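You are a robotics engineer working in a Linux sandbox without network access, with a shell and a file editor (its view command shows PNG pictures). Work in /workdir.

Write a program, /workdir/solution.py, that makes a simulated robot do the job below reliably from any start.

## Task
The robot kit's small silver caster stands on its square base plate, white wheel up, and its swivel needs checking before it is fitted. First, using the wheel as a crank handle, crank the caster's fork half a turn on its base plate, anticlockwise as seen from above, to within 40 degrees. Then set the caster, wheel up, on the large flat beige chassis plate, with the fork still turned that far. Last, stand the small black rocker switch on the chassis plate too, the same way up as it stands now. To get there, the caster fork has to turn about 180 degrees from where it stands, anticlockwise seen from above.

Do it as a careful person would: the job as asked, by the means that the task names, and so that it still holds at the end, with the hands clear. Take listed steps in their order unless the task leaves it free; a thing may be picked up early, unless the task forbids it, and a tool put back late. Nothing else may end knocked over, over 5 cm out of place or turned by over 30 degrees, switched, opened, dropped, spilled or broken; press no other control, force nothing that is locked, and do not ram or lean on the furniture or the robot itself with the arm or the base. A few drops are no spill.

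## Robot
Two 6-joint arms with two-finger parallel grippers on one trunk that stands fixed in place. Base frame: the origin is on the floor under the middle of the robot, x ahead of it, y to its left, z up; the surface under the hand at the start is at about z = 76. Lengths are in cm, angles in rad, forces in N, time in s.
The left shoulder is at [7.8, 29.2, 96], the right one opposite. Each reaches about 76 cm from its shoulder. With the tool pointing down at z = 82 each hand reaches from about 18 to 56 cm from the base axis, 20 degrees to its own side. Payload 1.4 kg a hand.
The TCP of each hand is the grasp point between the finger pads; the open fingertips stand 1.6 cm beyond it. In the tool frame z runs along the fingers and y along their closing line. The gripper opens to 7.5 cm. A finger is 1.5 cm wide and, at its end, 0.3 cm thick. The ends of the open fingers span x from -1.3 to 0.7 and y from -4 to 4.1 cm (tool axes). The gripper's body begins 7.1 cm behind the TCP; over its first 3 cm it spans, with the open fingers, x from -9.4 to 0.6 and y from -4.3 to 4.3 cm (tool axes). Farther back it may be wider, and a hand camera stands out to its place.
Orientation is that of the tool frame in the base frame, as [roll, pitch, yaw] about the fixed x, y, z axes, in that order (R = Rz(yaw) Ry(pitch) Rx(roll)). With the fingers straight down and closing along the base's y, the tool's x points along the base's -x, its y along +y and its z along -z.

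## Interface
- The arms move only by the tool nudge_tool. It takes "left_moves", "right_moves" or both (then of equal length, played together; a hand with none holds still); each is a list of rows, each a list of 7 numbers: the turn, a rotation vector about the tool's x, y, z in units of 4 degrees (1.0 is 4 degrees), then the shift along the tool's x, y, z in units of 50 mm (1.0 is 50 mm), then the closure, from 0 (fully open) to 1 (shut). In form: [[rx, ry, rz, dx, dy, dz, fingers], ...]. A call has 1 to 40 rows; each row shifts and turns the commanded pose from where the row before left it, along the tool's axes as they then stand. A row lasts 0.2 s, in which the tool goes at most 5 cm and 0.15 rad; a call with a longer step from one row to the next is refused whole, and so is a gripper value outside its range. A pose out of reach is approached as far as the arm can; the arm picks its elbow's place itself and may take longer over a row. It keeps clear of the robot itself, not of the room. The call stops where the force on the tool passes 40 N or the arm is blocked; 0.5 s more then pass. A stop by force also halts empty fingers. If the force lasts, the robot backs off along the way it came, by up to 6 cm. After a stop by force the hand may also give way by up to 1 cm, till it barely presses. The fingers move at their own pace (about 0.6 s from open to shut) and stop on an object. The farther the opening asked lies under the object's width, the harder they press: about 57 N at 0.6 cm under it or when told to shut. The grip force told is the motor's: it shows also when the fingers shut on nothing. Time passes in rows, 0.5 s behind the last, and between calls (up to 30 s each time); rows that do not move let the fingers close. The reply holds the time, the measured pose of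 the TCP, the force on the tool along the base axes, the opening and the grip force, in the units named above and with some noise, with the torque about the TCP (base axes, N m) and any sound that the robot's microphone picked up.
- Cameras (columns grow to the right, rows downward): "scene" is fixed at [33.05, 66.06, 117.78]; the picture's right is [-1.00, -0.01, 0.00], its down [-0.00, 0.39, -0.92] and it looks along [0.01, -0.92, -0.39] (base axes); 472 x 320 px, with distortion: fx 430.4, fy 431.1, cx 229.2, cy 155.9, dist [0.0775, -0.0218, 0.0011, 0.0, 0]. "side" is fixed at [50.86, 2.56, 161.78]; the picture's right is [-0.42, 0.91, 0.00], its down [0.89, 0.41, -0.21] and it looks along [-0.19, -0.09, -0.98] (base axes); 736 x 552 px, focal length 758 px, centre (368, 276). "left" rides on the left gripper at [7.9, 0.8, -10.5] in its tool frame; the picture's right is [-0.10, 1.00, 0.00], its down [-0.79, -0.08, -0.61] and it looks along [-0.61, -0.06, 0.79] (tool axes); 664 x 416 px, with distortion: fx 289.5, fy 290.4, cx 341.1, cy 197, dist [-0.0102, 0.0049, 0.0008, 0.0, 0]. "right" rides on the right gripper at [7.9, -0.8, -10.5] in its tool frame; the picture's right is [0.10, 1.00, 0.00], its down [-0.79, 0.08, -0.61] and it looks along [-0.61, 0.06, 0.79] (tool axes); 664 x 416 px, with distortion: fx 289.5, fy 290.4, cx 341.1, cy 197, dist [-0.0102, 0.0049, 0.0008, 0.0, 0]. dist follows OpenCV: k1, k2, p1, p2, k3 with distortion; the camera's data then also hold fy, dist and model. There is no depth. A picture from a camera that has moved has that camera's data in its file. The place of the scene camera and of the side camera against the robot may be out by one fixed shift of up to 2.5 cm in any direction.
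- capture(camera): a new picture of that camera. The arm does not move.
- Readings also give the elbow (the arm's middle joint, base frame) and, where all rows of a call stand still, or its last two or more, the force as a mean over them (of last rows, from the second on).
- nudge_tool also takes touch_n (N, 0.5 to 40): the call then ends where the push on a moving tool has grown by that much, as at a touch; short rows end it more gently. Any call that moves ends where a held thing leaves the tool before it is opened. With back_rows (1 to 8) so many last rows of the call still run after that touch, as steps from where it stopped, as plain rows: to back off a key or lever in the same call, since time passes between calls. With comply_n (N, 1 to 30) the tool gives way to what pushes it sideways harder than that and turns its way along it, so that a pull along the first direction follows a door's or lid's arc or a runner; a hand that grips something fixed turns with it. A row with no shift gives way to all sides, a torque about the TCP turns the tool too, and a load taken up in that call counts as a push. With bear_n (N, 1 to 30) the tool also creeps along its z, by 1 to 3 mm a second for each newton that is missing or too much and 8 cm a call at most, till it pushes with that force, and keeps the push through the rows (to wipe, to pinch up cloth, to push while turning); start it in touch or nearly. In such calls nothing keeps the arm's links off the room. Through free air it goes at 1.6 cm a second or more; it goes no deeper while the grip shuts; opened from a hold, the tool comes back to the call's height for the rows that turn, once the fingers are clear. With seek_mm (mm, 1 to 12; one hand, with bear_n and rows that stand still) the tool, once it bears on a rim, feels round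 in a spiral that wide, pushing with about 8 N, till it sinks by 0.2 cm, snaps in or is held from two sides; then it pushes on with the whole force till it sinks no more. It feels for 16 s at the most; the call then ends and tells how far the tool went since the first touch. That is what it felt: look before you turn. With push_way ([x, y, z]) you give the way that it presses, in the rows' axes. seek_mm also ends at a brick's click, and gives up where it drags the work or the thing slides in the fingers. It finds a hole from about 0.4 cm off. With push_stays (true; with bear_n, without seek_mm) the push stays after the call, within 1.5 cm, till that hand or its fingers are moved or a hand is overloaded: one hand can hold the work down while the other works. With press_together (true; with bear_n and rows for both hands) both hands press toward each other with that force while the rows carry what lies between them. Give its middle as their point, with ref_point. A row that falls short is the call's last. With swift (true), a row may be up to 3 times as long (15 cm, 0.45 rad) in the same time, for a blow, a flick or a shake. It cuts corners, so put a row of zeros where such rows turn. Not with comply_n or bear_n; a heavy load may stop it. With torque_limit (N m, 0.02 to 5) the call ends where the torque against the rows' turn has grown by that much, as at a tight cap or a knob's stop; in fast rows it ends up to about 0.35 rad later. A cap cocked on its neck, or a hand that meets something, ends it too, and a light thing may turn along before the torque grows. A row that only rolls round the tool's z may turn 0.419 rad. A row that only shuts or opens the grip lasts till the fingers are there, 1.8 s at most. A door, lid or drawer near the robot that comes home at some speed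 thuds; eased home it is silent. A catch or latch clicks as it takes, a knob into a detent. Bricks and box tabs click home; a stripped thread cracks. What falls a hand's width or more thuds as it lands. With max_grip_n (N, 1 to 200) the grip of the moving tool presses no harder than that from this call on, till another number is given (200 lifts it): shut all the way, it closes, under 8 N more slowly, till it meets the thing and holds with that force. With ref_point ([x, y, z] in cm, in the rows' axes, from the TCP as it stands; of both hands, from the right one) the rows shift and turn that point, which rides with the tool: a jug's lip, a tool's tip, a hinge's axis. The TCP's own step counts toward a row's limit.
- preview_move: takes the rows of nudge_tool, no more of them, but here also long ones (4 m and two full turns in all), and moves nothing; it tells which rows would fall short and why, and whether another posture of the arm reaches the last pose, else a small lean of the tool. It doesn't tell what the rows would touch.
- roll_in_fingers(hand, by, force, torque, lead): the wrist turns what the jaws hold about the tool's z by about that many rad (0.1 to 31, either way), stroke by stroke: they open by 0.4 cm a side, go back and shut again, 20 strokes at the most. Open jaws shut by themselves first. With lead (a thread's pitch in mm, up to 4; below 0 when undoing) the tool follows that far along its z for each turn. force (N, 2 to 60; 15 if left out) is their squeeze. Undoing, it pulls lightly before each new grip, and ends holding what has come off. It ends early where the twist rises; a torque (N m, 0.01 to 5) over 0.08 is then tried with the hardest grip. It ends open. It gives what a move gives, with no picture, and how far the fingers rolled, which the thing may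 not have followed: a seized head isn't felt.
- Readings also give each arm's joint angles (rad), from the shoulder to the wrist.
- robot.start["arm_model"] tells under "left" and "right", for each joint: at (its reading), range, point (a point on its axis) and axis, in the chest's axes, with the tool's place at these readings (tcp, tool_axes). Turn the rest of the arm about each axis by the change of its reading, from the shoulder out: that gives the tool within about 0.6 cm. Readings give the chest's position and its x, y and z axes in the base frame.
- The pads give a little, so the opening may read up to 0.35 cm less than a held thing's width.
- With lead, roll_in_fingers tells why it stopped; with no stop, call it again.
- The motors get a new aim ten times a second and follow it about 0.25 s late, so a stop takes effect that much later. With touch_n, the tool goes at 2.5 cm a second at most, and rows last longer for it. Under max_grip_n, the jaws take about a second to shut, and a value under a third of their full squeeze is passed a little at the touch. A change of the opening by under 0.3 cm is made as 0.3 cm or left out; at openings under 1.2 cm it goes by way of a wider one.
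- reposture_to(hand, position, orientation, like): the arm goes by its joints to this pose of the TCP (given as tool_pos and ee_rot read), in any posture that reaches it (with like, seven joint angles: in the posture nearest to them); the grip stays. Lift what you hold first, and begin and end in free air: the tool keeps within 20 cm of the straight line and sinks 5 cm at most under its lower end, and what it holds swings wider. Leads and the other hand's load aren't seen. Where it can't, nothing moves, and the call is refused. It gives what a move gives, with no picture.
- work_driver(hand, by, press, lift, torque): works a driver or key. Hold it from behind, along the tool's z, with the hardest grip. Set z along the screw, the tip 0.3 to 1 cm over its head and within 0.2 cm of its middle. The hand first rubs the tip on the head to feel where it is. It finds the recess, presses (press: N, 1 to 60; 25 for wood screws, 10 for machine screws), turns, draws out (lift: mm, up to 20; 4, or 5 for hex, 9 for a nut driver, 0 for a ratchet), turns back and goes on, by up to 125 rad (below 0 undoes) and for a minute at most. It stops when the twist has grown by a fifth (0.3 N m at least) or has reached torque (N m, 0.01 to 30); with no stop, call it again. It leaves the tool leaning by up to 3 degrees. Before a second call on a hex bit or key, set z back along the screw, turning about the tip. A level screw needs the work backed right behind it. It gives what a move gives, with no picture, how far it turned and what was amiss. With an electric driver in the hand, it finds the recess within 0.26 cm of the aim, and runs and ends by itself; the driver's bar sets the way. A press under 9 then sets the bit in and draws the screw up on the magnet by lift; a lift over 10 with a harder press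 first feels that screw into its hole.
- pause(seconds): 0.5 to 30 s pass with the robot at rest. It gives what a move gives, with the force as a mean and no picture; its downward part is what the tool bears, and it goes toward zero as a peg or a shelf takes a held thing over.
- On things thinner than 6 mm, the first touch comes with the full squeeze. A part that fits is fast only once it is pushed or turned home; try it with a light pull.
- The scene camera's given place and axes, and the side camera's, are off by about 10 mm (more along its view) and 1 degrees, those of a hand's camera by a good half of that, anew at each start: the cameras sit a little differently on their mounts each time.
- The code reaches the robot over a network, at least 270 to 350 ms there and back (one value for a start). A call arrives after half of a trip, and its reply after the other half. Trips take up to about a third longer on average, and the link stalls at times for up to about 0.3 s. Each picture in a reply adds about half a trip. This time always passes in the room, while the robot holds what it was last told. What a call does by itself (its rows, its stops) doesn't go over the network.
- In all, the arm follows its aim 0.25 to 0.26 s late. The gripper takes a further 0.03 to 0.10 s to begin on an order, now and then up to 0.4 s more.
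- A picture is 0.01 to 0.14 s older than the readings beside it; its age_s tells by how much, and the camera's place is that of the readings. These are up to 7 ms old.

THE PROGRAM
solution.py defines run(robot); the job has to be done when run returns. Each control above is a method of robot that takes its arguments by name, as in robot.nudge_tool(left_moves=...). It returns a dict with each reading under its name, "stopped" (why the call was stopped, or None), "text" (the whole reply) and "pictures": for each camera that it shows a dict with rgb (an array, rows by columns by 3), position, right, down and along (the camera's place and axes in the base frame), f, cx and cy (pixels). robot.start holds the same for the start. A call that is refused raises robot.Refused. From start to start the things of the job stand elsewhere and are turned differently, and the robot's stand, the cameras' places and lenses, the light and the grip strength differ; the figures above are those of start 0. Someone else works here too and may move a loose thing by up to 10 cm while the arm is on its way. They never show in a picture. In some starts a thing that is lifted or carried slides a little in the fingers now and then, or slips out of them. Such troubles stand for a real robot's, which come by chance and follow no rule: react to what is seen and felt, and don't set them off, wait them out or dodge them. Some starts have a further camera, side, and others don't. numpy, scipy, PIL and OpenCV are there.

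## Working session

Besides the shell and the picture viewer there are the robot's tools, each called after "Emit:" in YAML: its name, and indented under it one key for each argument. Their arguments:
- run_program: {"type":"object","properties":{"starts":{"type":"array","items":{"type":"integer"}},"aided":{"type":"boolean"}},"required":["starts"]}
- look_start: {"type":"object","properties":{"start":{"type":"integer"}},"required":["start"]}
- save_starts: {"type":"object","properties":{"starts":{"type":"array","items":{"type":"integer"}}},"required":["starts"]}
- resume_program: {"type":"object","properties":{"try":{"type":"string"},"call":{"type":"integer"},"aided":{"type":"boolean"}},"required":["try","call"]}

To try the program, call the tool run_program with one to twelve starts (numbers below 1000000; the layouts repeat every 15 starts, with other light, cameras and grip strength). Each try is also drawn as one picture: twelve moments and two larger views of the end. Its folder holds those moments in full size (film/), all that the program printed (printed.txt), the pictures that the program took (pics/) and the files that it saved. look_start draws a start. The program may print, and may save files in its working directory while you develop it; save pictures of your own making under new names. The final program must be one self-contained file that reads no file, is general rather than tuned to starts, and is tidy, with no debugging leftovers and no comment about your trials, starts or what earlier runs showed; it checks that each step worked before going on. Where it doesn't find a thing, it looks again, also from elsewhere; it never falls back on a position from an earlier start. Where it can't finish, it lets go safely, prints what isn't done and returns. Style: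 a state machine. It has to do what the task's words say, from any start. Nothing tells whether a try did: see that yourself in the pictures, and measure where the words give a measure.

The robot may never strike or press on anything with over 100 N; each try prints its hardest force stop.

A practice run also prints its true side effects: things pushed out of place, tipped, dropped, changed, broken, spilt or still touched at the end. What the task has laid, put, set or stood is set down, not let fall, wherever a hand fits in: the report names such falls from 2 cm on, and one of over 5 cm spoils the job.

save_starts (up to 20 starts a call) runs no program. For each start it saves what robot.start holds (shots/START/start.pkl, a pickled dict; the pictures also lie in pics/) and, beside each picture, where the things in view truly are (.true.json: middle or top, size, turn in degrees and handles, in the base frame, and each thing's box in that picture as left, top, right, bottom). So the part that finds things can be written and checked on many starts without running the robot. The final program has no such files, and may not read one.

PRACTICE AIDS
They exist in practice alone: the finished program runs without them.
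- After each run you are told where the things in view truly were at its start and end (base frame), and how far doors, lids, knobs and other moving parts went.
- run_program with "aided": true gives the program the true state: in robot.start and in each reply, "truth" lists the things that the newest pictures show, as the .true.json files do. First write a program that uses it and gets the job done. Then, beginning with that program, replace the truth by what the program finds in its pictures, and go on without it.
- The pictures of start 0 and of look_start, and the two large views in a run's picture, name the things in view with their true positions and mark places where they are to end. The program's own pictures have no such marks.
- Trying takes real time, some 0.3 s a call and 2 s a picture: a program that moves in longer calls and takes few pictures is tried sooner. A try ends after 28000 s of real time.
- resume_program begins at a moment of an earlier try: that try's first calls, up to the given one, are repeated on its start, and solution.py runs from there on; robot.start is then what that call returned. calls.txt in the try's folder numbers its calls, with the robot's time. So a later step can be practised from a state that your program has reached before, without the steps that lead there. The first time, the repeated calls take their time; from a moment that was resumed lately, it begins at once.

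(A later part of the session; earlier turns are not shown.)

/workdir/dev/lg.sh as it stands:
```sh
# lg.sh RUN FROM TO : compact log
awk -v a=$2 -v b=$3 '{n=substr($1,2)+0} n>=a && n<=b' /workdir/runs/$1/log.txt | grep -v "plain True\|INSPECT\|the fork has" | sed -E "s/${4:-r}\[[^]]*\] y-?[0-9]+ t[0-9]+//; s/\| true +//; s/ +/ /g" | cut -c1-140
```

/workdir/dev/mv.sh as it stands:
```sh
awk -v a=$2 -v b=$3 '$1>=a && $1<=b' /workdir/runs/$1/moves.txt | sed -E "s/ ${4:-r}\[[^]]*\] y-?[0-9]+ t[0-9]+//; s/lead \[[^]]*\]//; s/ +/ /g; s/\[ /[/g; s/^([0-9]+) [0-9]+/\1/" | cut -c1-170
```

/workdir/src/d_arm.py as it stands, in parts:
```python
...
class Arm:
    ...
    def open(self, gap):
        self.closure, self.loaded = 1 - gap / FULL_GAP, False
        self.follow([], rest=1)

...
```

```bash
cd /workdir && sh dev/lg.sh 020_start113 95 175 r; echo; sh dev/mv.sh 020_start113 108 136 r
```

```text
[101] look 17 l z84.2 caster [38.1 10.24 76.23] [ -67. -140.] sc 1.15 mg 0.14 c[38.1, 10.3, 76.1] y39 t0 f181
[101] CARRY_CASTER
[101] grasp right caster turn 180 askew 0 lean 15 width 1.9
[106] look 18 r z83.9 caster [38.39 11.46 76.47] [ -69. -140.] sc 1.17 mg 0.20 c[38.1, 10.3, 76.1] y39 t0 f181
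[113] look 19 r z81.4 caster [38.26 11.37 76.43] [ -64. -132.] sc 1.01 mg 0.20 c[38.1, 10.3, 76.1] y39 t0 f181
[118] gripped [38.97 9.81 78.95] 1.87 c[38.1, 10.3, 76.1] y39 t0 f183
[126] setback: the right arm has lost what it held
[133] look 20 r z86.5 caster [40.03 3.74 76.43] [ 67. -146.] sc 1.19 mg 0.12 c[39.3, 2.8, 76.1] y33 t0 f-43
[133] plain False swivel 179
[135] look 21 r z85.8 caster [39.58 3.46 76.34] [ 64. -146.] sc 1.21 mg 0.20 c[39.3, 2.8, 76.1] y33 t0 f-43
[135] CRANK
[135] grasp left caster turn -90 askew 0 lean 5 width 2.4
[140] look 22 l z83.9 caster [39.15 2.62 76.13] [ 62. -147.] sc 1.07 mg 0.14 c[39.3, 2.8, 76.1] y33 t0 f-43
[144] look 23 l z81.7 caster [39.09 2.59 76.13] [ 61. -147.] sc 1.09 mg 0.13 c[39.3, 2.8, 76.1] y33 t0 f-43
[149] gripped [39.62 4.02 79.14] 2.42 c[39.3, 2.9, 76.1] y33 t0 f-44
[163] look 24 l z84.1 caster [39.17 2.89 76.23] [17. 33.] sc 1.14 mg 0.32 c[39.4, 2.9, 76.1] y33 t0 f-87
[163] CRANK
[163] grasp left caster turn -90 askew 0 lean 5 width 2.4
[166] look 25 l z84.2 caster [39.28 2.96 76.19] [17. 33.] sc 1.14 mg 0.12 c[39.4, 2.9, 76.1] y33 t0 f-87
[170] look 26 l z81.9 caster [39.27 2.96 76.13] [17. 34.] sc 1.15 mg 0.13 c[39.4, 2.9, 76.1] y33 t0 f-87

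108 r steer<grasp pos [39.19 9.53 81.83] err [-0.04 0.26 0.19] rot [0.3 -0.3 0.3] F [-1.4 -1.9 0. ] gap 4.11 c[38.1, 10.3, 76.1] y39 t0 f181 
109 r steer<grasp pos [39.27 9.61 81.76] err [0.04 0.34 0.12] rot [0.5 -0.4 0.2] F [-1.3 -1.2 1.6] gap 4.11 c[38.1, 10.3, 76.1] y39 t0 f181 
110 r steer<grasp pos [39.08 9.29 81.09] err [-0.15 0.02 -0.55] rot [-0. 0.1 0.2] F [3. 2.7 0. ] gap 4.11 c[38.1, 10.3, 76.1] y39 t0 f181 
111 r steer<grasp pos [39.09 9.24 81.34] err [-0.14 -0.03 -0.3 ] rot [-0.2 0.1 0.2] F [-3.8 -4.2 -0.9] gap 4.11 c[38.1, 10.3, 76.1] y39 t0 f181 
112 r steer<grasp pos [39.1 9.21 81.38] err [-0.13 -0.06 -0.26] rot [-0.2 0.1 0.1] F [-3.5 -2.2 -0.1] gap 4.11 c[38.1, 10.3, 76.1] y39 t0 f181 
114 r steer<grasp pos [39.35 9.59 81.44] err [0.19 0.13 0.61] rot [0.2 -0.4 -0.2] F [-3.3 -3.7 0.8] gap 4.11 c[38.1, 10.3, 76.1] y39 t0 f181 
115 r steer<grasp pos [39.34 9.77 80.5 ] err [0.26 0.13 0.49] rot [0.6 -0.5 -0.2] F [-1.1 -0.3 1.3] gap 4.11 c[38.1, 10.3, 76.1] y39 t0 f181 
116 r steer<grasp pos [39.02 9.75 79.08] err [0.02 -0.08 -0.12] rot [0.5 -0.4 -0.3] F [3.8 3.7 0.6] gap 4.11 c[38.1, 10.3, 76.1] y39 t0 f181 
117 r grip<grasp pos [38.97 9.83 78.97] err [-0.03 0. -0.23] rot [0.4 -0.4 -0.1] F [-1.62 -2.2 1.02] gap 1.87 c[38.1, 10.3, 76.1] y39 t0 f183 
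118 r grip<grasp pos [38.97 9.81 78.95] err [-0.03 -0.02 -0.25] rot [0.4 -0.4 -0.1] F [4.61 4.83 1.76] gap 1.87 c[38.1, 10.3, 76.1] y39 t0 f183 
119 r clamp<carry pos [38.97 9.81 78.95] err [-0.03 -0.02 -0.25] rot [0.4 -0.4 -0.1] F [4.92 4.55 2.07] gap 1.87 c[38.1, 10.3, 76.1] y39 t0 f183 
120 r steer<carry pos [38.86 9.69 79. ] err [-0.14 -0.14 -0.87] rot [0.1 -0.1 -0.1] F [-2.8 -3.1 -1.3] gap 1.87 c[37.9, 10.2, 76.2] y40 t1 f182 
121 r steer<carry pos [38.75 9.5 79.95] err [-0.25 -0.33 -0.58] rot [-0.5 0.4 -0.1] F [-1.7 -3.1 -1.8] gap 1.87 c[37.8, 10.0, 77.1] y40 t2 f182 
122 r steer<carry pos [39.11 9.93 81.65] err [0.11 0.1 0.45] rot [0.2 -0.2 -0.1] F [-3.7 -4.1 -1.8] gap 1.87 c[38.2, 10.5, 78.8] y40 t1 f182 
123 r steer<convey pos [39.06 8.11 80.52] err [-0.26 0.08 -0.69] rot [-0.8 0.7 0.3] F [4.6 5.2 -0.4] gap 1.87 c[37.9, 8.8, 77.7] y39 t2 f182 
124 r steer<convey pos [39.56 6.3 81.1 ] err [-0.07 0.06 -0.13] rot [-0.9 0.7 0.1] F [4.3 5.7 -0.7] gap 1.87 c[38.4, 7.0, 78.3] y38 t2 f182 
125 r steer<convey pos [39.94 4.47 81.31] err [-0.01 0.02 0.07] rot [-1. 0.9 0.2] F [5. 4.6 -1.1] gap 1.87 c[38.8, 5.2, 78.5] y37 t2 f182 
126 r steer<convey pos [40.22 2.59 81.23] err [-0.04 -0.07 -0.02] rot [-0.9 0.6 0. ] F [-6.5 -4.5 0.2] gap 0.0 c[39.3, 2.8, 76.1] y33 t0 f-43 stopped in row 3 (right hand
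127 r get_clear<run pos [40.19 2.64 81.25] err [-0.03 0.05 0.02] rot [-0. 0. 0.1] F [-1.55 -1.22 -0.29] gap 0.0 c[39.3, 2.8, 76.1] y33 t0 f-43 
128 r steer<let_go pos [40.07 2.38 81.51] err [-0.22 -0.02 -0.52] rot [-0.5 0.4 0. ] F [7. 6.2 -0.7] gap 0.0 c[39.3, 2.8, 76.1] y33 t0 f-43 
129 r steer<let_go pos [40.04 2.06 82.33] err [-0.33 -0.14 -0.5 ] rot [-0.7 0.8 0. ] F [-0.8 0. -1.5] gap 0.0 c[39.3, 2.8, 76.1] y33 t0 f-43 
130 r steer<let_go pos [40.45 2. 83.36] err [0.01 -0.01 -0.27] rot [-0.7 0.7 -0. ] F [1. 0.5 -2.1] gap 0.0 c[39.3, 2.8, 76.1] y33 t0 f-43 
131 r steer<let_go pos [40.65 1.49 86.02] err [-0.01 0.06 -0.01] rot [-0.7 0.7 0.1] F [0.2 0.7 -2.1] gap 0.0 c[39.3, 2.8, 76.1] y33 t0 f-43 
132 r open<inspect pos [40.89 1.49 86.45] err [0.23 0.06 0.42] rot [-0.5 0.5 0. ] F [-3.51 -2.38 -1.81] gap 4.55 c[39.3, 2.8, 76.1] y33 t0 f-43 
134 r travel<inspect pos [38.78 2.49 85.76] err [0.21 0.21 0.73] rot [0.6 -0.5 0.3] F [-0.9 -1.7 2. ] gap 4.55 c[39.3, 2.8, 76.1] y33 t0 f-43 
136 r travel<park pos [31.76 -39.87 96.06] err [-0.24 0.13 0.06] rot [0.1 -0.4 -0.1] F [-3. 1.9 -1.4] gap 4.55 c[39.3, 2.8, 76.1] y33 t0 f-43 
```

```bash
cd /workdir && cat > dev/s4.py <<'E'
import glob,re
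for f in sorted(glob.glob('runs/*/moves.txt')):
    L=open(f).read().split('\n')
    for i,l in enumerate(L):
        if 'stopped in row' in l and ('left' in l.split('stopped')[1] or 'right' in l.split('stopped')[1]):
            def g(l):
                m=re.search(r'gap ([\d.]+)\s+(.*?)( stopped|$)',l); return m and (m.group(1)+' '+m.group(2))
            print(f.split('/')[1],l.split()[0],l.split()[3],'|',g(L[i-1]),'\n       ->',g(l), l.split('stopped')[1][:100])
E
python dev/s4.py | cut -c1-230
```

```text
011_start49 172 steer<grasp | 3.23 c[45.8, -22.1, 76.4] y173 t0 r[48.1, 0.5, 76.7] y136 t0 f183   
       -> 3.23 c[45.8, -22.1, 76.4] y173 t0 r[48.1, 0.5, 76.7] y136 t0 f183  in row 3 (right hand): the force on the tool passed its limit at 40 N (the readings are from after 
011_start49 174 travel<grasp | 3.23 c[45.8, -22.1, 76.4] y173 t0 r[48.1, 0.5, 76.7] y136 t0 f183   
       -> 3.23 c[45.8, -22.1, 76.4] y173 t0 r[48.1, 0.5, 76.7] y136 t0 f183  in row 2 (right hand): the force on the tool passed its limit at 40 N (the readings are from after 
011_start49 175 get_clear<run | 3.23 c[45.8, -22.1, 76.4] y173 t0 r[48.1, 0.5, 76.7] y136 t0 f183 
       -> 3.23 c[45.8, -22.1, 76.4] y173 t0 r[48.1, 0.5, 76.7] y136 t0 f183  in row 2 (right hand): the force on the tool passed its limit at 40 N (the readings are from after 
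011_start49 178 travel<grasp | 3.23 c[45.8, -22.1, 76.4] y173 t0 r[48.1, 0.5, 76.7] y136 t0 f183   
       -> 3.23 c[45.8, -22.1, 76.4] y173 t0 r[48.1, 0.5, 76.7] y136 t0 f183  in row 4 (right hand): the force on the tool passed its limit at 40 N (the readings are from after 
011_start49 180 travel<grasp | 3.23 c[45.8, -22.1, 76.4] y173 t0 r[48.1, 0.5, 76.7] y136 t0 f183   
       -> 3.23 c[45.8, -22.1, 76.4] y173 t0 r[48.1, 0.5, 76.7] y136 t0 f183  in row 2 (right hand): the force on the tool passed its limit at 40 N (the readings are from after 
011_start49 183 travel<grasp | 3.23 c[45.8, -22.1, 76.4] y173 t0 r[48.1, 0.5, 76.7] y136 t0 f183   
       -> 3.23 c[45.8, -22.1, 76.4] y173 t0 r[48.1, 0.5, 76.7] y136 t0 f183  in row 2 (right hand): the force on the tool passed its limit at 40 N (the readings are from after 
011_start49 184 get_clear<run | 3.23 c[45.8, -22.1, 76.4] y173 t0 r[48.1, 0.5, 76.7] y136 t0 f183 
       -> 3.23 c[45.8, -22.1, 76.4] y173 t0 r[48.1, 0.5, 76.7] y136 t0 f183  in row 3 (right hand): the force on the tool passed its limit at 40 N (the readings are from after 
011_start49 185 get_clear<run | 3.23 c[45.8, -22.1, 76.4] y173 t0 r[48.1, 0.5, 76.7] y136 t0 f183 
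       -> 3.23 c[45.8, -22.1, 76.4] y173 t0 r[48.1, 0.5, 76.7] y136 t0 f183  in row 4 (right hand): the force on the tool passed its limit at 40 N (the readings are from after 
011_start49 186 get_clear<run | 3.23 c[45.8, -22.1, 76.4] y173 t0 r[48.1, 0.5, 76.7] y136 t0 f183 
       -> 3.23 c[45.8, -22.1, 76.4] y173 t0 r[48.1, 0.5, 76.7] y136 t0 f183  in row 2 (right hand): the force on the tool passed its limit at 40 N (the readings are from after 
011_start49 188 travel<grasp | 3.23 c[45.8, -22.1, 76.4] y173 t0 r[48.1, 0.5, 76.7] y136 t0 f183   
       -> 3.23 c[45.8, -22.1, 76.4] y173 t0 r[48.1, 0.5, 76.7] y136 t0 f183  in row 2 (right hand): the force on the tool passed its limit at 40 N (the readings are from after 
011_start49 191 travel<grasp | 3.23 c[45.8, -22.1, 76.4] y173 t0 r[48.1, 0.5, 76.7] y136 t0 f183   
       -> 3.23 c[45.8, -22.1, 76.4] y173 t0 r[48.1, 0.5, 76.7] y136 t0 f183  in row 4 (right hand): the force on the tool passed its limit at 40 N (the readings are from after 
011_start49 192 get_clear<run | 3.23 c[45.8, -22.1, 76.4] y173 t0 r[48.1, 0.5, 76.7] y136 t0 f183 
       -> 3.23 c[45.8, -22.1, 76.4] y173 t0 r[48.1, 0.5, 76.7] y136 t0 f183  in row 3 (right hand): the force on the tool passed its limit at 40 N (the readings are from after 
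011_start49 193 get_clear<run | 3.23 c[45.8, -22.1, 76.4] y173 t0 r[48.1, 0.5, 76.7] y136 t0 f183 
       -> 3.23 c[45.8, -22.1, 76.4] y173 t0 r[48.1, 0.5, 76.7] y136 t0 f183  in row 4 (right hand): the force on the tool passed its limit at 40 N (the readings are from after 
011_start49 194 get_clear<run | 3.23 c[45.8, -22.1, 76.4] y173 t0 r[48.1, 0.5, 76.7] y136 t0 f183 
       -> 3.21 c[45.8, -22.1, 76.4] y173 t0 r[48.1, 0.5, 76.7] y136 t0 f183  in row 4 (right hand): the force on the tool passed its limit at 40 N (the readings are from after 
011_start49 197 steer<grasp | 3.23 c[45.8, -22.1, 76.4] y173 t0 r[48.1, 0.5, 76.7] y136 t0 f183   
       -> 3.23 c[45.8, -22.1, 76.4] y173 t0 r[48.1, 0.5, 76.7] y136 t0 f183  in row 3 (right hand): the force on the tool passed its limit at 40 N (the readings are from after 
011_start49 198 get_clear<run | 3.23 c[45.8, -22.1, 76.4] y173 t0 r[48.1, 0.5, 76.7] y136 t0 f183 
       -> 3.23 c[45.8, -22.1, 76.4] y173 t0 r[48.1, 0.5, 76.7] y136 t0 f183  in row 3 (right hand): the force on the tool passed its limit at 40 N (the readings are from after 
011_start49 199 get_clear<run | 3.23 c[45.8, -22.1, 76.4] y173 t0 r[48.1, 0.5, 76.7] y136 t0 f183 
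       -> 3.21 c[45.8, -22.1, 76.4] y173 t0 r[48.1, 0.5, 76.7] y136 t0 f183  in row 4 (right hand): the force on the tool passed its limit at 40 N (the readings are from after 
011_start49 200 get_clear<run | 3.21 c[45.8, -22.1, 76.4] y173 t0 r[48.1, 0.5, 76.7] y136 t0 f183 
       -> 3.23 c[45.8, -22.1, 76.4] y173 t0 r[48.1, 0.5, 76.7] y136 t0 f183  in row 2 (right hand): the force on the tool passed its limit at 40 N (the readings are from after 
011_start49 203 steer<grasp | 3.23 c[45.8, -22.1, 76.4] y173 t0 r[48.1, 0.5, 76.7] y136 t0 f183   
       -> 3.23 c[45.8, -22.1, 76.4] y173 t0 r[48.1, 0.5, 76.7] y136 t0 f183  in row 2 (right hand): the force on the tool passed its limit at 40 N (the readings are from after 
011_start49 204 get_clear<run | 3.23 c[45.8, -22.1, 76.4] y173 t0 r[48.1, 0.5, 76.7] y136 t0 f183 
       -> 3.23 c[45.8, -22.1, 76.4] y173 t0 r[48.1, 0.5, 76.7] y136 t0 f183  in row 4 (right hand): the force on the tool passed its limit at 40 N (the readings are from after 
011_start49 205 get_clear<run | 3.23 c[45.8, -22.1, 76.4] y173 t0 r[48.1, 0.5, 76.7] y136 t0 f183 
       -> 3.23 c[45.8, -22.1, 76.4] y173 t0 r[48.1, 0.5, 76.7] y136 t0 f183  in row 4 (right hand): the force on the tool passed its limit at 40 N (the readings are from after 
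011_start49 206 get_clear<run | 3.23 c[45.8, -22.1, 76.4] y173 t0 r[48.1, 0.5, 76.7] y136 t0 f183 
       -> 3.23 c[45.8, -22.1, 76.4] y173 t0 r[48.1, 0.5, 76.7] y136 t0 f183  in row 3 (right hand): the force on the tool passed its limit at 40 N (the readings are from after 
011_start49 208 travel<grasp | 3.23 c[45.8, -22.1, 76.4] y173 t0 r[48.1, 0.5, 76.7] y136 t0 f183   
       -> 3.23 c[45.8, -22.1, 76.4] y173 t0 r[48.1, 0.5, 76.7] y136 t0 f183  in row 3 (right hand): the force on the tool passed its limit at 40 N (the readings are from after 
011_start49 209 get_clear<run | 3.23 c[45.8, -22.1, 76.4] y173 t0 r[48.1, 0.5, 76.7] y136 t0 f183 
       -> 3.23 c[45.8, -22.1, 76.4] y173 t0 r[48.1, 0.5, 76.7] y136 t0 f183  in row 4 (right hand): the force on the tool passed its limit at 40 N (the readings are from after 
011_start49 210 get_clear<run | 3.23 c[45.8, -22.1, 76.4] y173 t0 r[48.1, 0.5, 76.7] y136 t0 f183 
       -> 3.23 c[45.8, -22.1, 76.4] y173 t0 r[48.1, 0.5, 76.7] y136 t0 f183  in row 3 (right hand): the force on the tool passed its limit at 40 N (the readings are from after 
011_start49 211 get_clear<run | 3.23 c[45.8, -22.1, 76.4] y173 t0 r[48.1, 0.5, 76.7] y136 t0 f183 
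       -> 3.23 c[45.8, -22.1, 76.4] y173 t0 r[48.1, 0.5, 76.7] y136 t0 f183  in row 4 (right hand): the force on the tool passed its limit at 40 N (the readings are from after 
011_start49 214 steer<grasp | 3.23 c[45.8, -22.1, 76.4] y173 t0 r[48.1, 0.5, 76.7] y136 t0 f183   
       -> 3.23 c[45.8, -22.1, 76.4] y173 t0 r[48.1, 0.5, 76.7] y136 t0 f183  in row 1 (right hand): the force on the tool passed its limit at 40 N (the readings are from after 
011_start49 215 get_clear<run | 3.23 c[45.8, -22.1, 76.4] y173 t0 r[48.1, 0.5, 76.7] y136 t0 f183 
       -> 3.23 c[45.8, -22.1, 76.4] y173 t0 r[48.1, 0.5, 76.7] y136 t0 f183  in row 3 (right hand): the force on the tool passed its limit at 40 N (the readings are from after 
011_start49 216 get_clear<run | 3.23 c[45.8, -22.1, 76.4] y173 t0 r[48.1, 0.5, 76.7] y136 t0 f183 
       -> 3.23 c[45.8, -22.1, 76.4] y173 t0 r[48.1, 0.5, 76.7] y136 t0 f183  in row 3 (right hand): the force on the tool passed its limit at 40 N (the readings are from after 
011_start49 217 get_clear<run | 3.23 c[45.8, -22.1, 76.4] y173 t0 r[48.1, 0.5, 76.7] y136 t0 f183 
       -> 3.23 c[45.8, -22.1, 76.4] y173 t0 r[48.6, 1.1, 76.5] y138 t63 f183  in row 4 (right hand): the force on the tool passed its limit at 40 N (the readings are from after 
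011_start49 220 steer<grasp | 3.23 c[45.8, -22.1, 76.4] y173 t0 r[48.8, 1.3, 76.5] y138 t82 f183   
       -> 3.23 c[45.8, -22.1, 76.4] y173 t0 r[48.8, 1.3, 76.5] y138 t90 f183  in row 2 (right hand): the force on the tool passed its limit at 40 N (the readings are from after 
011_start49 221 get_clear<run | 3.23 c[45.8, -22.1, 76.4] y173 t0 r[48.8, 1.3, 76.5] y138 t90 f183 
       -> 3.23 c[45.8, -22.1, 76.4] y173 t0 r[48.6, 1.1, 76.5] y137 t82 f183  in row 4 (right hand): the force on the tool passed its limit at 40 N (the readings are from after 
011_start49 222 get_clear<run | 3.23 c[45.8, -22.1, 76.4] y173 t0 r[48.6, 1.1, 76.5] y137 t82 f183 
       -> 3.23 c[45.8, -22.1, 76.4] y173 t0 r[47.5, -0.5, 76.5] y157 t82 f183  in row 3 (right hand): the force on the tool passed its limit at 40 N (the readings are from after 
011_start49 223 get_clear<run | 3.23 c[45.8, -22.1, 76.4] y173 t0 r[47.5, -0.5, 76.5] y157 t82 f183 
       -> 3.23 c[45.8, -22.1, 76.4] y173 t0 r[47.9, -0.3, 76.5] y161 t82 f183  in row 4 (right hand): the force on the tool passed its limit at 40 N (the readings are from after 
011_start49 226 steer<grasp | 3.23 c[45.8, -22.1, 76.4] y173 t0 r[47.9, -0.3, 76.5] y161 t82 f183   
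       -> 3.23 c[45.8, -22.1, 76.4] y173 t0 r[47.9, -0.3, 76.5] y161 t82 f183  in row 2 (right hand): the force on the tool passed its limit at 40 N (the readings are from after 
011_start49 227 get_clear<run | 3.23 c[45.8, -22.1, 76.4] y173 t0 r[47.9, -0.3, 76.5] y161 t82 f183 
       -> 3.23 c[45.8, -22.1, 76.4] y173 t0 r[47.9, -0.3, 76.5] y161 t82 f183  in row 4 (right hand): the force on the tool passed its limit at 40 N (the readings are from after 
011_start49 228 get_clear<run | 3.23 c[45.8, -22.1, 76.4] y173 t0 r[47.9, -0.3, 76.5] y161 t82 f183 
       -> 3.23 c[45.8, -22.1, 76.4] y173 t0 r[47.9, -0.3, 76.5] y161 t82 f183  in row 4 (right hand): the force on the tool passed its limit at 40 N (the readings are from after 
011_start49 229 get_clear<run | 3.23 c[45.8, -22.1, 76.4] y173 t0 r[47.9, -0.3, 76.5] y161 t82 f183 
       -> 3.23 c[45.8, -22.1, 76.4] y173 t0 r[48.2, 0.0, 76.5] y169 t82 f183  in row 3 (right hand): the force on the tool passed its limit at 40 N (the readings are from after 
011_start49 231 travel<grasp | 3.23 c[45.8, -22.1, 76.4] y173 t0 r[48.2, 0.0, 76.5] y169 t82 f183   
       -> 3.23 c[45.8, -22.1, 76.4] y173 t0 r[48.2, 0.0, 76.5] y169 t82 f183  in row 2 (right hand): the force on the tool passed its limit at 40 N (the readings are from after 
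011_start49 234 travel<grasp | 3.23 c[45.8, -22.1, 76.4] y173 t0 r[48.2, 0.0, 76.5] y169 t82 f183   
       -> 3.23 c[45.8, -22.1, 76.4] y173 t0 r[48.2, 0.0, 76.5] y169 t82 f183  in row 3 (right hand): the force on the tool passed its limit at 40 N (the readings are from after 
011_start49 235 get_clear<run | 3.23 c[45.8, -22.1, 76.4] y173 t0 r[48.2, 0.0, 76.5] y169 t82 f183 
       -> 3.23 c[45.8, -22.1, 76.4] y173 t0 r[48.2, 0.0, 76.5] y169 t82 f183  in row 3 (right hand): the force on the tool passed its limit at 40 N (the readings are from after 
011_start49 236 get_clear<run | 3.23 c[45.8, -22.1, 76.4] y173 t0 r[48.2, 0.0, 76.5] y169 t82 f183 
       -> 3.23 c[45.8, -22.1, 76.4] y173 t0 r[48.2, 0.0, 76.5] y169 t82 f183  in row 3 (right hand): the force on the tool passed its limit at 40 N (the readings are from after 
011_start49 237 get_clear<run | 3.23 c[45.8, -22.1, 76.4] y173 t0 r[48.2, 0.0, 76.5] y169 t82 f183 
       -> 3.23 c[45.8, -22.1, 76.4] y173 t0 r[48.2, 0.0, 76.5] y169 t82 f183  in row 4 (right hand): the force on the tool passed its limit at 40 N (the readings are from after 
011_start49 239 travel<grasp | 3.23 c[45.8, -22.1, 76.4] y173 t0 r[48.2, 0.0, 76.5] y169 t82 f183   
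       -> 3.23 c[45.8, -22.1, 76.4] y173 t0 r[48.2, 0.0, 76.5] y169 t82 f183  in row 2 (right hand): the force on the tool passed its limit at 40 N (the readings are from after 
011_start49 241 travel<park | 3.23 c[45.8, -22.1, 76.4] y173 t0 r[48.2, 0.0, 76.5] y169 t82 f183   
       -> 3.23 c[45.8, -22.1, 76.4] y173 t0 r[48.2, 0.0, 76.5] y169 t82 f183  in row 3 (right hand): the force on the tool passed its limit at 40 N (the readings are from after 
013_start55 264 steer<carry | 1.6 c[44.2, 15.9, 76.1] y-125 t1 r[40.0, 6.9, 76.7] y32 t0 f164   
       -> 0.1 c[44.4, 15.9, 76.1] y-122 t0 r[40.0, 6.9, 76.7] y32 t0 f192  in row 2 (left hand): the held thing left the tool; the commanded pose is now the measured one 
013_start55 410 steer<carry | 1.82 c[38.8, 15.7, 76.5] y161 t2 r[40.0, 6.9, 76.7] y32 t0 f175   
       -> 0.0 c[40.2, 17.9, 76.1] y167 t0 r[40.0, 6.9, 76.7] y32 t0 f169  in row 2 (right hand): the held thing left the tool; the commanded pose is now the measured one 
013_start57 75 steer<hold_over | 1.86 c[61.1, 8.3, 78.3] y85 t1 r[44.0, -3.2, 76.7] y-89 t0 f-3   
       -> 1.9 c[58.0, 10.2, 76.1] y101 t0 r[44.0, -3.2, 76.7] y-89 t0 f30  in row 2 (left hand): the force on the tool passed its limit at 40 N (the readings are from after t
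014_start61 156 steer<carry | 1.86 c[50.1, 12.5, 77.7] y-111 t1 r[46.8, 2.8, 76.7] y-122 t0 f174   
       -> 0.0 c[50.3, 11.4, 76.1] y-117 t0 r[46.8, 2.8, 76.7] y-122 t0 f192  in row 3 (left hand): the held thing left the tool; the commanded pose is now the measured one 
014_start61 157 get_clear<run | 0.0 c[50.3, 11.4, 76.1] y-117 t0 r[46.8, 2.8, 76.7] y-122 t0 f192 
       -> 0.0 c[50.3, 11.4, 76.1] y-117 t0 r[46.8, 2.8, 76.7] y-122 t0 f192  in row 1 (left hand): the held thing left the tool; the commanded pose is now the measured one 
015_start63 388 grip<grasp | 3.25 c[45.5, -18.1, 77.9] y-133 t60 r[45.9, -10.8, 76.9] y95 t169 f181   
       -> 0.0 c[45.7, -18.4, 76.4] y-115 t0 r[45.9, -10.8, 76.9] y95 t169 f211  in row 1 (right hand): the held thing left the tool; the commanded pose is now the measured one 
015_start63 389 get_clear<run | 0.0 c[45.7, -18.4, 76.4] y-115 t0 r[45.9, -10.8, 76.9] y95 t169 f211 
       -> 0.0 c[45.7, -18.4, 76.4] y-115 t0 r[45.9, -10.8, 76.9] y95 t169 f212  in row 1 (right hand): the held thing left the tool; the commanded pose is now the measured one 
015_start65 43 steer<convey | 1.11 c[45.8, -3.6, 76.1] y-93 t0 r[38.8, 10.4, 76.7] y19 t0 f13   
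       -> 0.0 c[45.8, -3.6, 76.1] y-93 t0 r[38.8, 10.4, 76.7] y19 t0 f13  in row 1 (right hand): the held thing left the tool; the commanded pose is now the measured one 
015_start65 122 grip<grasp | 1.88 c[45.9, -3.5, 76.2] y-93 t1 r[38.8, 10.4, 76.7] y19 t0 f120   
       -> 0.0 c[45.9, -3.5, 76.1] y-93 t0 r[38.8, 10.4, 76.7] y19 t0 f115  in row 1 (right hand): the held thing left the tool; the commanded pose is now the measured one 
015_start66 118 grip<grasp | 4.62 c[38.7, 8.6, 76.1] y44 t0 r[47.1, 5.7, 76.7] y-70 t0 f118   
       -> 2.42 c[38.7, 8.6, 76.1] y44 t0 r[47.1, 5.7, 76.7] y-70 t0 f123  in row 1 (left hand): the force on the tool passed its limit at 40 N (the readings are from after t
015_start66 121 steer<let_go | 2.42 c[38.6, 8.7, 76.1] y46 t0 r[47.1, 5.7, 76.7] y-70 t0 f121   
       -> 0.0 c[38.6, 8.7, 76.1] y46 t0 r[47.1, 5.7, 76.7] y-70 t0 f121  in row 2 (left hand): the held thing left the tool; the commanded pose is now the measured one 
016_start77 111 get_clear<run | 1.0 c[42.1, -4.4, 76.9] y31 t26 r[49.3, 12.2, 76.7] y-148 t0 f105   
       -> 0.0 c[42.5, -2.8, 76.1] y54 t0 r[49.3, 12.2, 76.7] y-148 t0 f110  in row 1 (right hand): the held thing left the tool; the commanded pose is now the measured one 
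017_start79 118 steer<carry | 1.84 c[41.7, 5.2, 76.3] y171 t2 r[48.1, 0.5, 76.7] y136 t0 f178   
       -> 0.0 c[41.7, 5.1, 76.1] y171 t0 r[48.1, 0.5, 76.7] y136 t0 f167  in row 2 (right hand): the held thing left the tool; the commanded pose is now the measured one 
018_start97 114 stay<crank | 2.41 c[53.8, 13.3, 76.1] y-16 t0 r[41.9, 12.7, 76.7] y50 t0 f145   
       -> 0.0 c[53.9, 13.3, 76.1] y-15 t0 r[41.9, 12.7, 76.7] y50 t0 f157  in row 5 (left hand): the held thing left the tool; the commanded pose is now the measured one 
018_start97 115 get_clear<run | 0.0 c[53.9, 13.3, 76.1] y-15 t0 r[41.9, 12.7, 76.7] y50 t0 f157 
       -> 0.0 c[53.9, 13.3, 76.1] y-15 t0 r[41.9, 12.7, 76.7] y50 t0 f156  in row 1 (left hand): the held thing left the tool; the commanded pose is now the measured one 
018_start97 190 stay<crank | 2.41 c[54.8, 13.1, 76.1] y-25 t0 r[41.9, 12.7, 76.7] y50 t0 f191   
       -> 0.0 c[54.8, 13.0, 76.1] y-25 t0 r[41.9, 12.7, 76.7] y50 t0 f198  in row 5 (left hand): the held thing left the tool; the commanded pose is now the measured one 
018_start99 49 steer<convey | 1.94 c[44.4, 8.9, 77.2] y-96 t26 r[43.8, -4.9, 76.7] y144 t0 f-0   
       -> 0.0 c[44.3, 9.0, 76.1] y-101 t0 r[43.8, -4.9, 76.7] y144 t0 f0  in row 1 (left hand): the held thing left the tool; the commanded pose is now the measured one 
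020_start113 126 steer<convey | 1.87 c[38.8, 5.2, 78.5] y37 t2 r[51.6, 1.2, 76.7] y110 t0 f182   
       -> 0.0 c[39.3, 2.8, 76.1] y33 t0 r[51.6, 1.2, 76.7] y110 t0 f-43  in row 3 (right hand): the held thing left the tool; the commanded pose is now the measured one 
```

```bash
cd /workdir; for s in 111 112; do cat runs/020_start$s/printed.txt | cut -c1-400; grep -n "lowered\|RAISE" runs/020_start$s/log.txt | cut -c1-170; done
```

```text
SURVEY MAKE_ROOM (l5) CRANK -1 (l0) CRANK 55 (l0) CRANK 123 (l0) CASTER (r15) SWITCH (l25) ? RAISE_SWITCH (l-37S) SWITCH (r10) CHECK Done: the fork is turned by 186 degrees; both parts stand on the plate. cpu 48
12:[56]    lowered [37.86 11.19 78.46] expected 79.10 | true  c[38.2, 8.5, 76.2] y31 t1 r[47.1, 5.7, 76.7] y-70 t0 f2
49:[187]    lowered [ 46.92 -15.69  78.93] expected 79.37 | true  c[47.0, -13.5, 76.5] y12 t1 r[47.1, 5.7, 76.7] y-70 t0 f180
61:[250]    lowered [48.83 -5.56 77.75] expected 78.70 | true  c[47.1, -13.6, 76.4] y12 t0 r[48.3, -6.2, 77.0] y-54 t1 f182
68:[260] RAISE_SWITCH
73:[285]    lowered [47.39 -6.18 78.38] expected 78.11 | true  c[46.7, -13.8, 76.4] y13 t0 r[47.5, -6.5, 76.8] y-66 t82 f182
75:[317]    lowered [36.8  -1.56 77.51] expected 78.63 | true  c[46.8, -13.8, 76.4] y13 t0 r[36.2, -3.5, 76.7] y-21 t1 f183
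86:[366]    lowered [47.4  -6.39 78.36] expected 78.77 | true  c[46.8, -13.8, 76.4] y13 t0 r[47.5, -6.2, 77.0] y-21 t2 f182
SURVEY MAKE_ROOM (l25) CRANK 5 (r0) CRANK 59 (r0) CRANK 101 (r0) CRANK 148 (r5) CASTER (r10) SWITCH (r20) ? RAISE_SWITCH (r0S) RAISE_SWITCH (r-37S) SWITCH (r0) CHECK Done: the fork is turned by 180 degrees; both parts stand on the plate. cpu 51
13:[69]    lowered [41.56 -7.1  80.01] expected 79.03 | true  c[43.8, -7.5, 76.1] y48 t0 r[41.9, 12.7, 76.7] y49 t0 f6
61:[218]    lowered [ 51.4  -20.82  78.75] expected 79.39 | true  c[50.4, -19.9, 76.4] y53 t0 r[41.9, 12.7, 76.7] y49 t0 f186
72:[276]    lowered [ 46.07 -26.34  78.38] expected 78.73 | true  c[50.4, -19.9, 76.4] y53 t0 r[46.1, -26.4, 77.0] y50 t7 f186
79:[284] RAISE_SWITCH
83:[300]    lowered [ 45.64 -25.93  77.88] expected 78.04 | true  c[50.4, -19.9, 76.4] y53 t0 r[46.1, -26.2, 76.8] y62 t82 f186
85:[325]    lowered [ 40.04 -15.59  77.72] expected 77.90 | true  c[50.5, -19.6, 76.4] y53 t0 r[40.4, -16.4, 76.5] y34 t82 f184
89:[332] RAISE_SWITCH
93:[349]    lowered [ 39.12 -15.35  77.36] expected 77.54 | true  c[50.5, -19.6, 76.4] y53 t0 r[40.4, -16.4, 76.5] y34 t82 f184
95:[370]    lowered [ 40.35 -16.79  78.67] expected 78.63 | true  c[50.5, -19.6, 76.4] y53 t0 r[40.7, -15.8, 76.7] y-12 t2 f184
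105:[412]    lowered [ 45.92 -26.48  78.46] expected 78.78 | true  c[50.5, -19.6, 76.4] y53 t0 r[46.0, -26.5, 77.0] y-26 t2 f184
```

```bash
cd /workdir && sh dev/mv.sh 020_start111 228 257 c | cut -c1-150; echo; sh dev/mv.sh 020_start112 268 282 c | cut -c1-150
```

```text
228 l steer<convey pos [48.07 -6.15 80.87] err [-0.02 0.07 0.17] rot [-0.7 -0.3 -0.3] F [-5.1 5.6 0.6] gap 0.96 r[47.6, -6.6, 80.1] y-54 t3 f181 
230 l steer<convey pos [47.25 -4.95 78.98] err [-0.64 -0. -1.72] rot [0.7 1.4 -0.2] F [4.1 -5. -1.7] gap 0.96 r[46.6, -5.6, 78.1] y-54 t5 f181 
231 l steer<convey pos [47.46 -4.83 79.53] err [-0.43 0.12 -1.17] rot [0.8 1.4 -0.1] F [0.2 -0.4 -3.2] gap 0.96 r[46.8, -5.5, 78.6] y-54 t5 f181 
232 l steer<convey pos [48.01 -5.11 80.59] err [0.12 -0.16 -0.11] rot [0.4 0.8 0. ] F [-0.1 -0.2 -1.7] gap 0.96 r[47.4, -5.8, 79.7] y-54 t4 f181 
234 l lower<lower pos [48.02 -5. 80.4 ] err [0.13 -0.05 0.3 ] rot [0.4 0.7 -0.1] F [3.96 -3.63 -0.52] gap 0.96 r[47.5, -5.7, 79.5] y-54 t4 f181 
235 l lower<lower pos [47.99 -4.94 80.12] err [0.1 0.01 0.37] rot [0.4 0.7 -0.1] F [4.81 -4.36 -0.27] gap 0.96 r[47.4, -5.6, 79.3] y-54 t4 f181 
236 l lower<lower pos [48.09 -5.05 80.16] err [0.2 -0.1 0.76] rot [0.1 0.5 -0. ] F [3.37 -3.41 0.15] gap 0.96 r[47.5, -5.7, 79.3] y-54 t4 f181 
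237 l lower<lower pos [48.05 -5. 79.82] err [0.16 -0.05 0.77] rot [0.1 0.4 0. ] F [3.81 -3.75 0.31] gap 0.96 r[47.5, -5.7, 79.0] y-54 t3 f181 
238 l lower<lower pos [48.11 -5.03 79.63] err [0.22 -0.08 0.93] rot [-0.2 0.2 0. ] F [2.68 -2.79 0.26] gap 0.96 r[47.5, -5.7, 78.8] y-54 t3 f181 
239 l lower<lower pos [48.22 -5.1 79.57] err [0.33 -0.15 1.22] rot [-0.3 -0.1 -0. ] F [2.43 -2.08 0.99] gap 0.96 r[47.6, -5.8, 78.8] y-54 t3 f181 
240 l lower<lower pos [48.31 -5.19 79.58] err [0.42 -0.24 1.58] rot [-0.5 -0.3 0. ] F [-1.69 0.91 1.88] gap 0.96 r[47.8, -5.9, 78.8] y-54 t3 f181 
241 l lower<lower pos [48.3 -5.17 79.22] err [0.41 -0.22 1.57] rot [-0.4 -0.2 0. ] F [-3.91 2.58 1.19] gap 0.96 r[47.7, -5.8, 78.4] y-54 t3 f181 
242 l lower<lower pos [48.39 -5.22 78.97] err [0.5 -0.27 1.67] rot [-0.6 -0.4 0. ] F [0.71 -1.5 1.42] gap 0.96 r[47.8, -5.9, 78.2] y-54 t2 f181 
243 l lower<lower pos [48.41 -5.24 78.63] err [0.52 -0.29 1.68] rot [-0.6 -0.4 0. ] F [0.62 -0.42 1.56] gap 0.96 r[47.9, -5.9, 77.8] y-54 t2 f181 
244 l lower<lower pos [48.4 -5.29 78.4 ] err [0.51 -0.34 1.8 ] rot [-0.6 -0.5 0. ] F [-0.85 0.13 1.98] gap 0.96 r[47.9, -5.9, 77.6] y-54 t2 f181 
245 l lower<lower pos [48.4 -5.24 78.07] err [0.51 -0.29 1.82] rot [-0.6 -0.5 0. ] F [0.54 -0.59 1.88] gap 0.96 r[47.9, -5.9, 77.3] y-54 t2 f181 
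246 l lower<lower pos [48.47 -5.31 77.8 ] err [0.58 -0.36 1.9 ] rot [-0.7 -0.5 -0.1] F [-1.47 0.78 2.11] gap 0.96 r[47.9, -5.9, 77.0] y-54 t2 f181 
247 l lower<lower pos [48.56 -5.37 77.77] err [0.67 -0.42 2.22] rot [-0.8 -0.8 0.1] F [-2.49 1.35 2.6 ] gap 0.96 r[48.0, -6.0, 77.0] y-54 t2 f181 
248 l lower<lower pos [48.71 -5.48 77.75] err [0.82 -0.53 2.55] rot [-1.2 -1.2 0. ] F [-0.26 -0.34 3.78] gap 0.96 r[48.2, -6.1, 77.0] y-54 t2 f181 
249 l lower<lower pos [48.8 -5.56 77.73] err [0.91 -0.61 2.88] rot [-1.5 -1.5 0. ] F [3.32 -3.24 5.6 ] gap 0.96 r[48.3, -6.2, 77.0] y-54 t1 f182 
250 l stay<lower pos [48.83 -5.56 77.75] err [0.03 0. 0.02] rot [-1.6 -1.6 0. ] F [-0.1 -0.1 1.9] gap 0.96 r[48.3, -6.2, 77.0] y-54 t1 f182 
251 l open<let_go pos [48.92 -5.52 77.71] err [0.12 0.04 -0.02] rot [-1.5 -1.9 0.2] F [0.22 -0.19 2.57] gap 3.55 r[47.6, -6.8, 77.0] y-53 t18 f182 
252 l steer<let_go pos [48.85 -5.45 77.74] err [0.28 -0.18 -0.79] rot [-1.5 -1.9 0.2] F [5.7 -3.7 0.7] gap 3.55 r[47.6, -6.8, 77.0] y-53 t18 f181 
253 l steer<let_go pos [47.75 -4.52 77.87] err [-0.59 0.45 -1.46] rot [-0.1 -0.1 0.1] F [6.2 -4.6 -3.6] gap 3.55 r[47.3, -6.4, 76.8] y-65 t82 f182 
254 l steer<let_go pos [47.23 -4.03 79.25] err [-0.88 0.65 -0.88] rot [0.9 1.1 0.1] F [-0.6 -0.9 -2.7] gap 3.55 r[47.3, -6.4, 76.8] y-65 t82 f182 
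255 l steer<let_go pos [48.08 -4.72 80.87] err [-0.03 -0.04 0.74] rot [-0.1 -0.1 0.1] F [-2. 1.8 -0.6] gap 3.55 r[47.3, -6.4, 76.8] y-65 t82 f182 
256 l steer<let_go pos [47.48 -4.07 82.23] err [0.05 -0.28 -0.3 ] rot [-0. -0. 0.1] F [4.8 -5.1 -0.3] gap 3.55 r[47.3, -6.4, 76.8] y-65 t82 f182 

268 r lower<lower pos [46.05 -26.38 79.88] err [0.4 -0.04 0.7 ] rot [-0.2 -0.4 0.1] F [0.25 0.19 2.09] gap 0.97 r[46.1, -26.4, 78.5] y50 t8 f186 
269 r lower<lower pos [46.08 -26.38 79.43] err [0.43 -0.04 0.6 ] rot [-0.2 -0.4 0.1] F [0.07 0.71 2.04] gap 0.97 r[46.1, -26.4, 78.1] y50 t8 f186 
270 r lower<lower pos [46.1 -26.4 79.13] err [0.45 -0.06 0.65] rot [-0.2 -0.4 0.1] F [0.31 0.65 2.09] gap 0.97 r[46.1, -26.4, 77.8] y50 t8 f186 
271 r lower<lower pos [45.98 -26.36 78.84] err [0.33 -0.02 0.71] rot [-0.1 -0.3 0.1] F [-0.72 0.4 2.3 ] gap 0.97 r[46.0, -26.4, 77.5] y50 t8 f186 
272 r lower<lower pos [46.02 -26.39 78.43] err [0.37 -0.05 0.65] rot [-0.1 -0.3 0.1] F [-0.28 0.44 2.2 ] gap 0.97 r[46.1, -26.4, 77.1] y50 t7 f186 
273 r lower<lower pos [46.06 -26.38 78.39] err [0.41 -0.04 0.96] rot [-0.2 -0.4 0.1] F [0.35 0.32 4.49] gap 0.97 r[46.1, -26.4, 77.0] y50 t7 f186 
274 r lower<lower pos [46.06 -26.38 78.37] err [0.41 -0.04 1.29] rot [-0.2 -0.4 0.1] F [-0.11 0.13 5.98] gap 0.97 r[46.1, -26.4, 77.0] y50 t7 f186 
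275 r lower<lower pos [46.07 -26.38 78.34] err [0.42 -0.04 1.61] rot [-0.1 -0.4 0.1] F [-0.83 -0.16 8.7 ] gap 0.97 r[46.1, -26.4, 77.0] y50 t7 f186 
276 r stay<lower pos [46.07 -26.34 78.38] err [0. 0.04 0.04] rot [-0.1 -0.4 0.1] F [-0.7 -0.5 5.3] gap 0.97 r[46.1, -26.4, 77.0] y50 t7 f186 
277 r open<let_go pos [46.06 -26.29 78.44] err [-0.01 0.09 0.1 ] rot [-0.1 -0.4 0.2] F [-0.1 0.06 0.61] gap 3.56 r[46.1, -26.2, 76.8] y62 t82 f186 
278 r steer<let_go pos [45.69 -26.49 78.12] err [-0.19 0.11 -1.02] rot [0.2 -0.1 0.2] F [0.2 0.5 -0.9] gap 3.56 r[46.1, -26.2, 76.8] y62 t82 f186 
279 r steer<let_go pos [45.18 -26.93 79.02] err [-0.52 -0.1 -0.92] rot [0.1 1.1 -0.1] F [-0.3 0.7 -2.2] gap 3.56 r[46.1, -26.2, 76.8] y62 t82 f186 
280 r steer<let_go pos [45.36 -27.02 80.45] err [-0.15 0.03 -0.29] rot [0.1 0.9 0. ] F [-0.9 0.6 -2.3] gap 3.56 r[46.1, -26.2, 76.8] y62 t82 f186 
281 r steer<let_go pos [44.92 -27.68 83. ] err [-0.03 0.04 -0.14] rot [-0. 1. 0.] F [0.5 0.8 -1.8] gap 3.56 r[46.1, -26.2, 76.8] y62 t82 f186 
```

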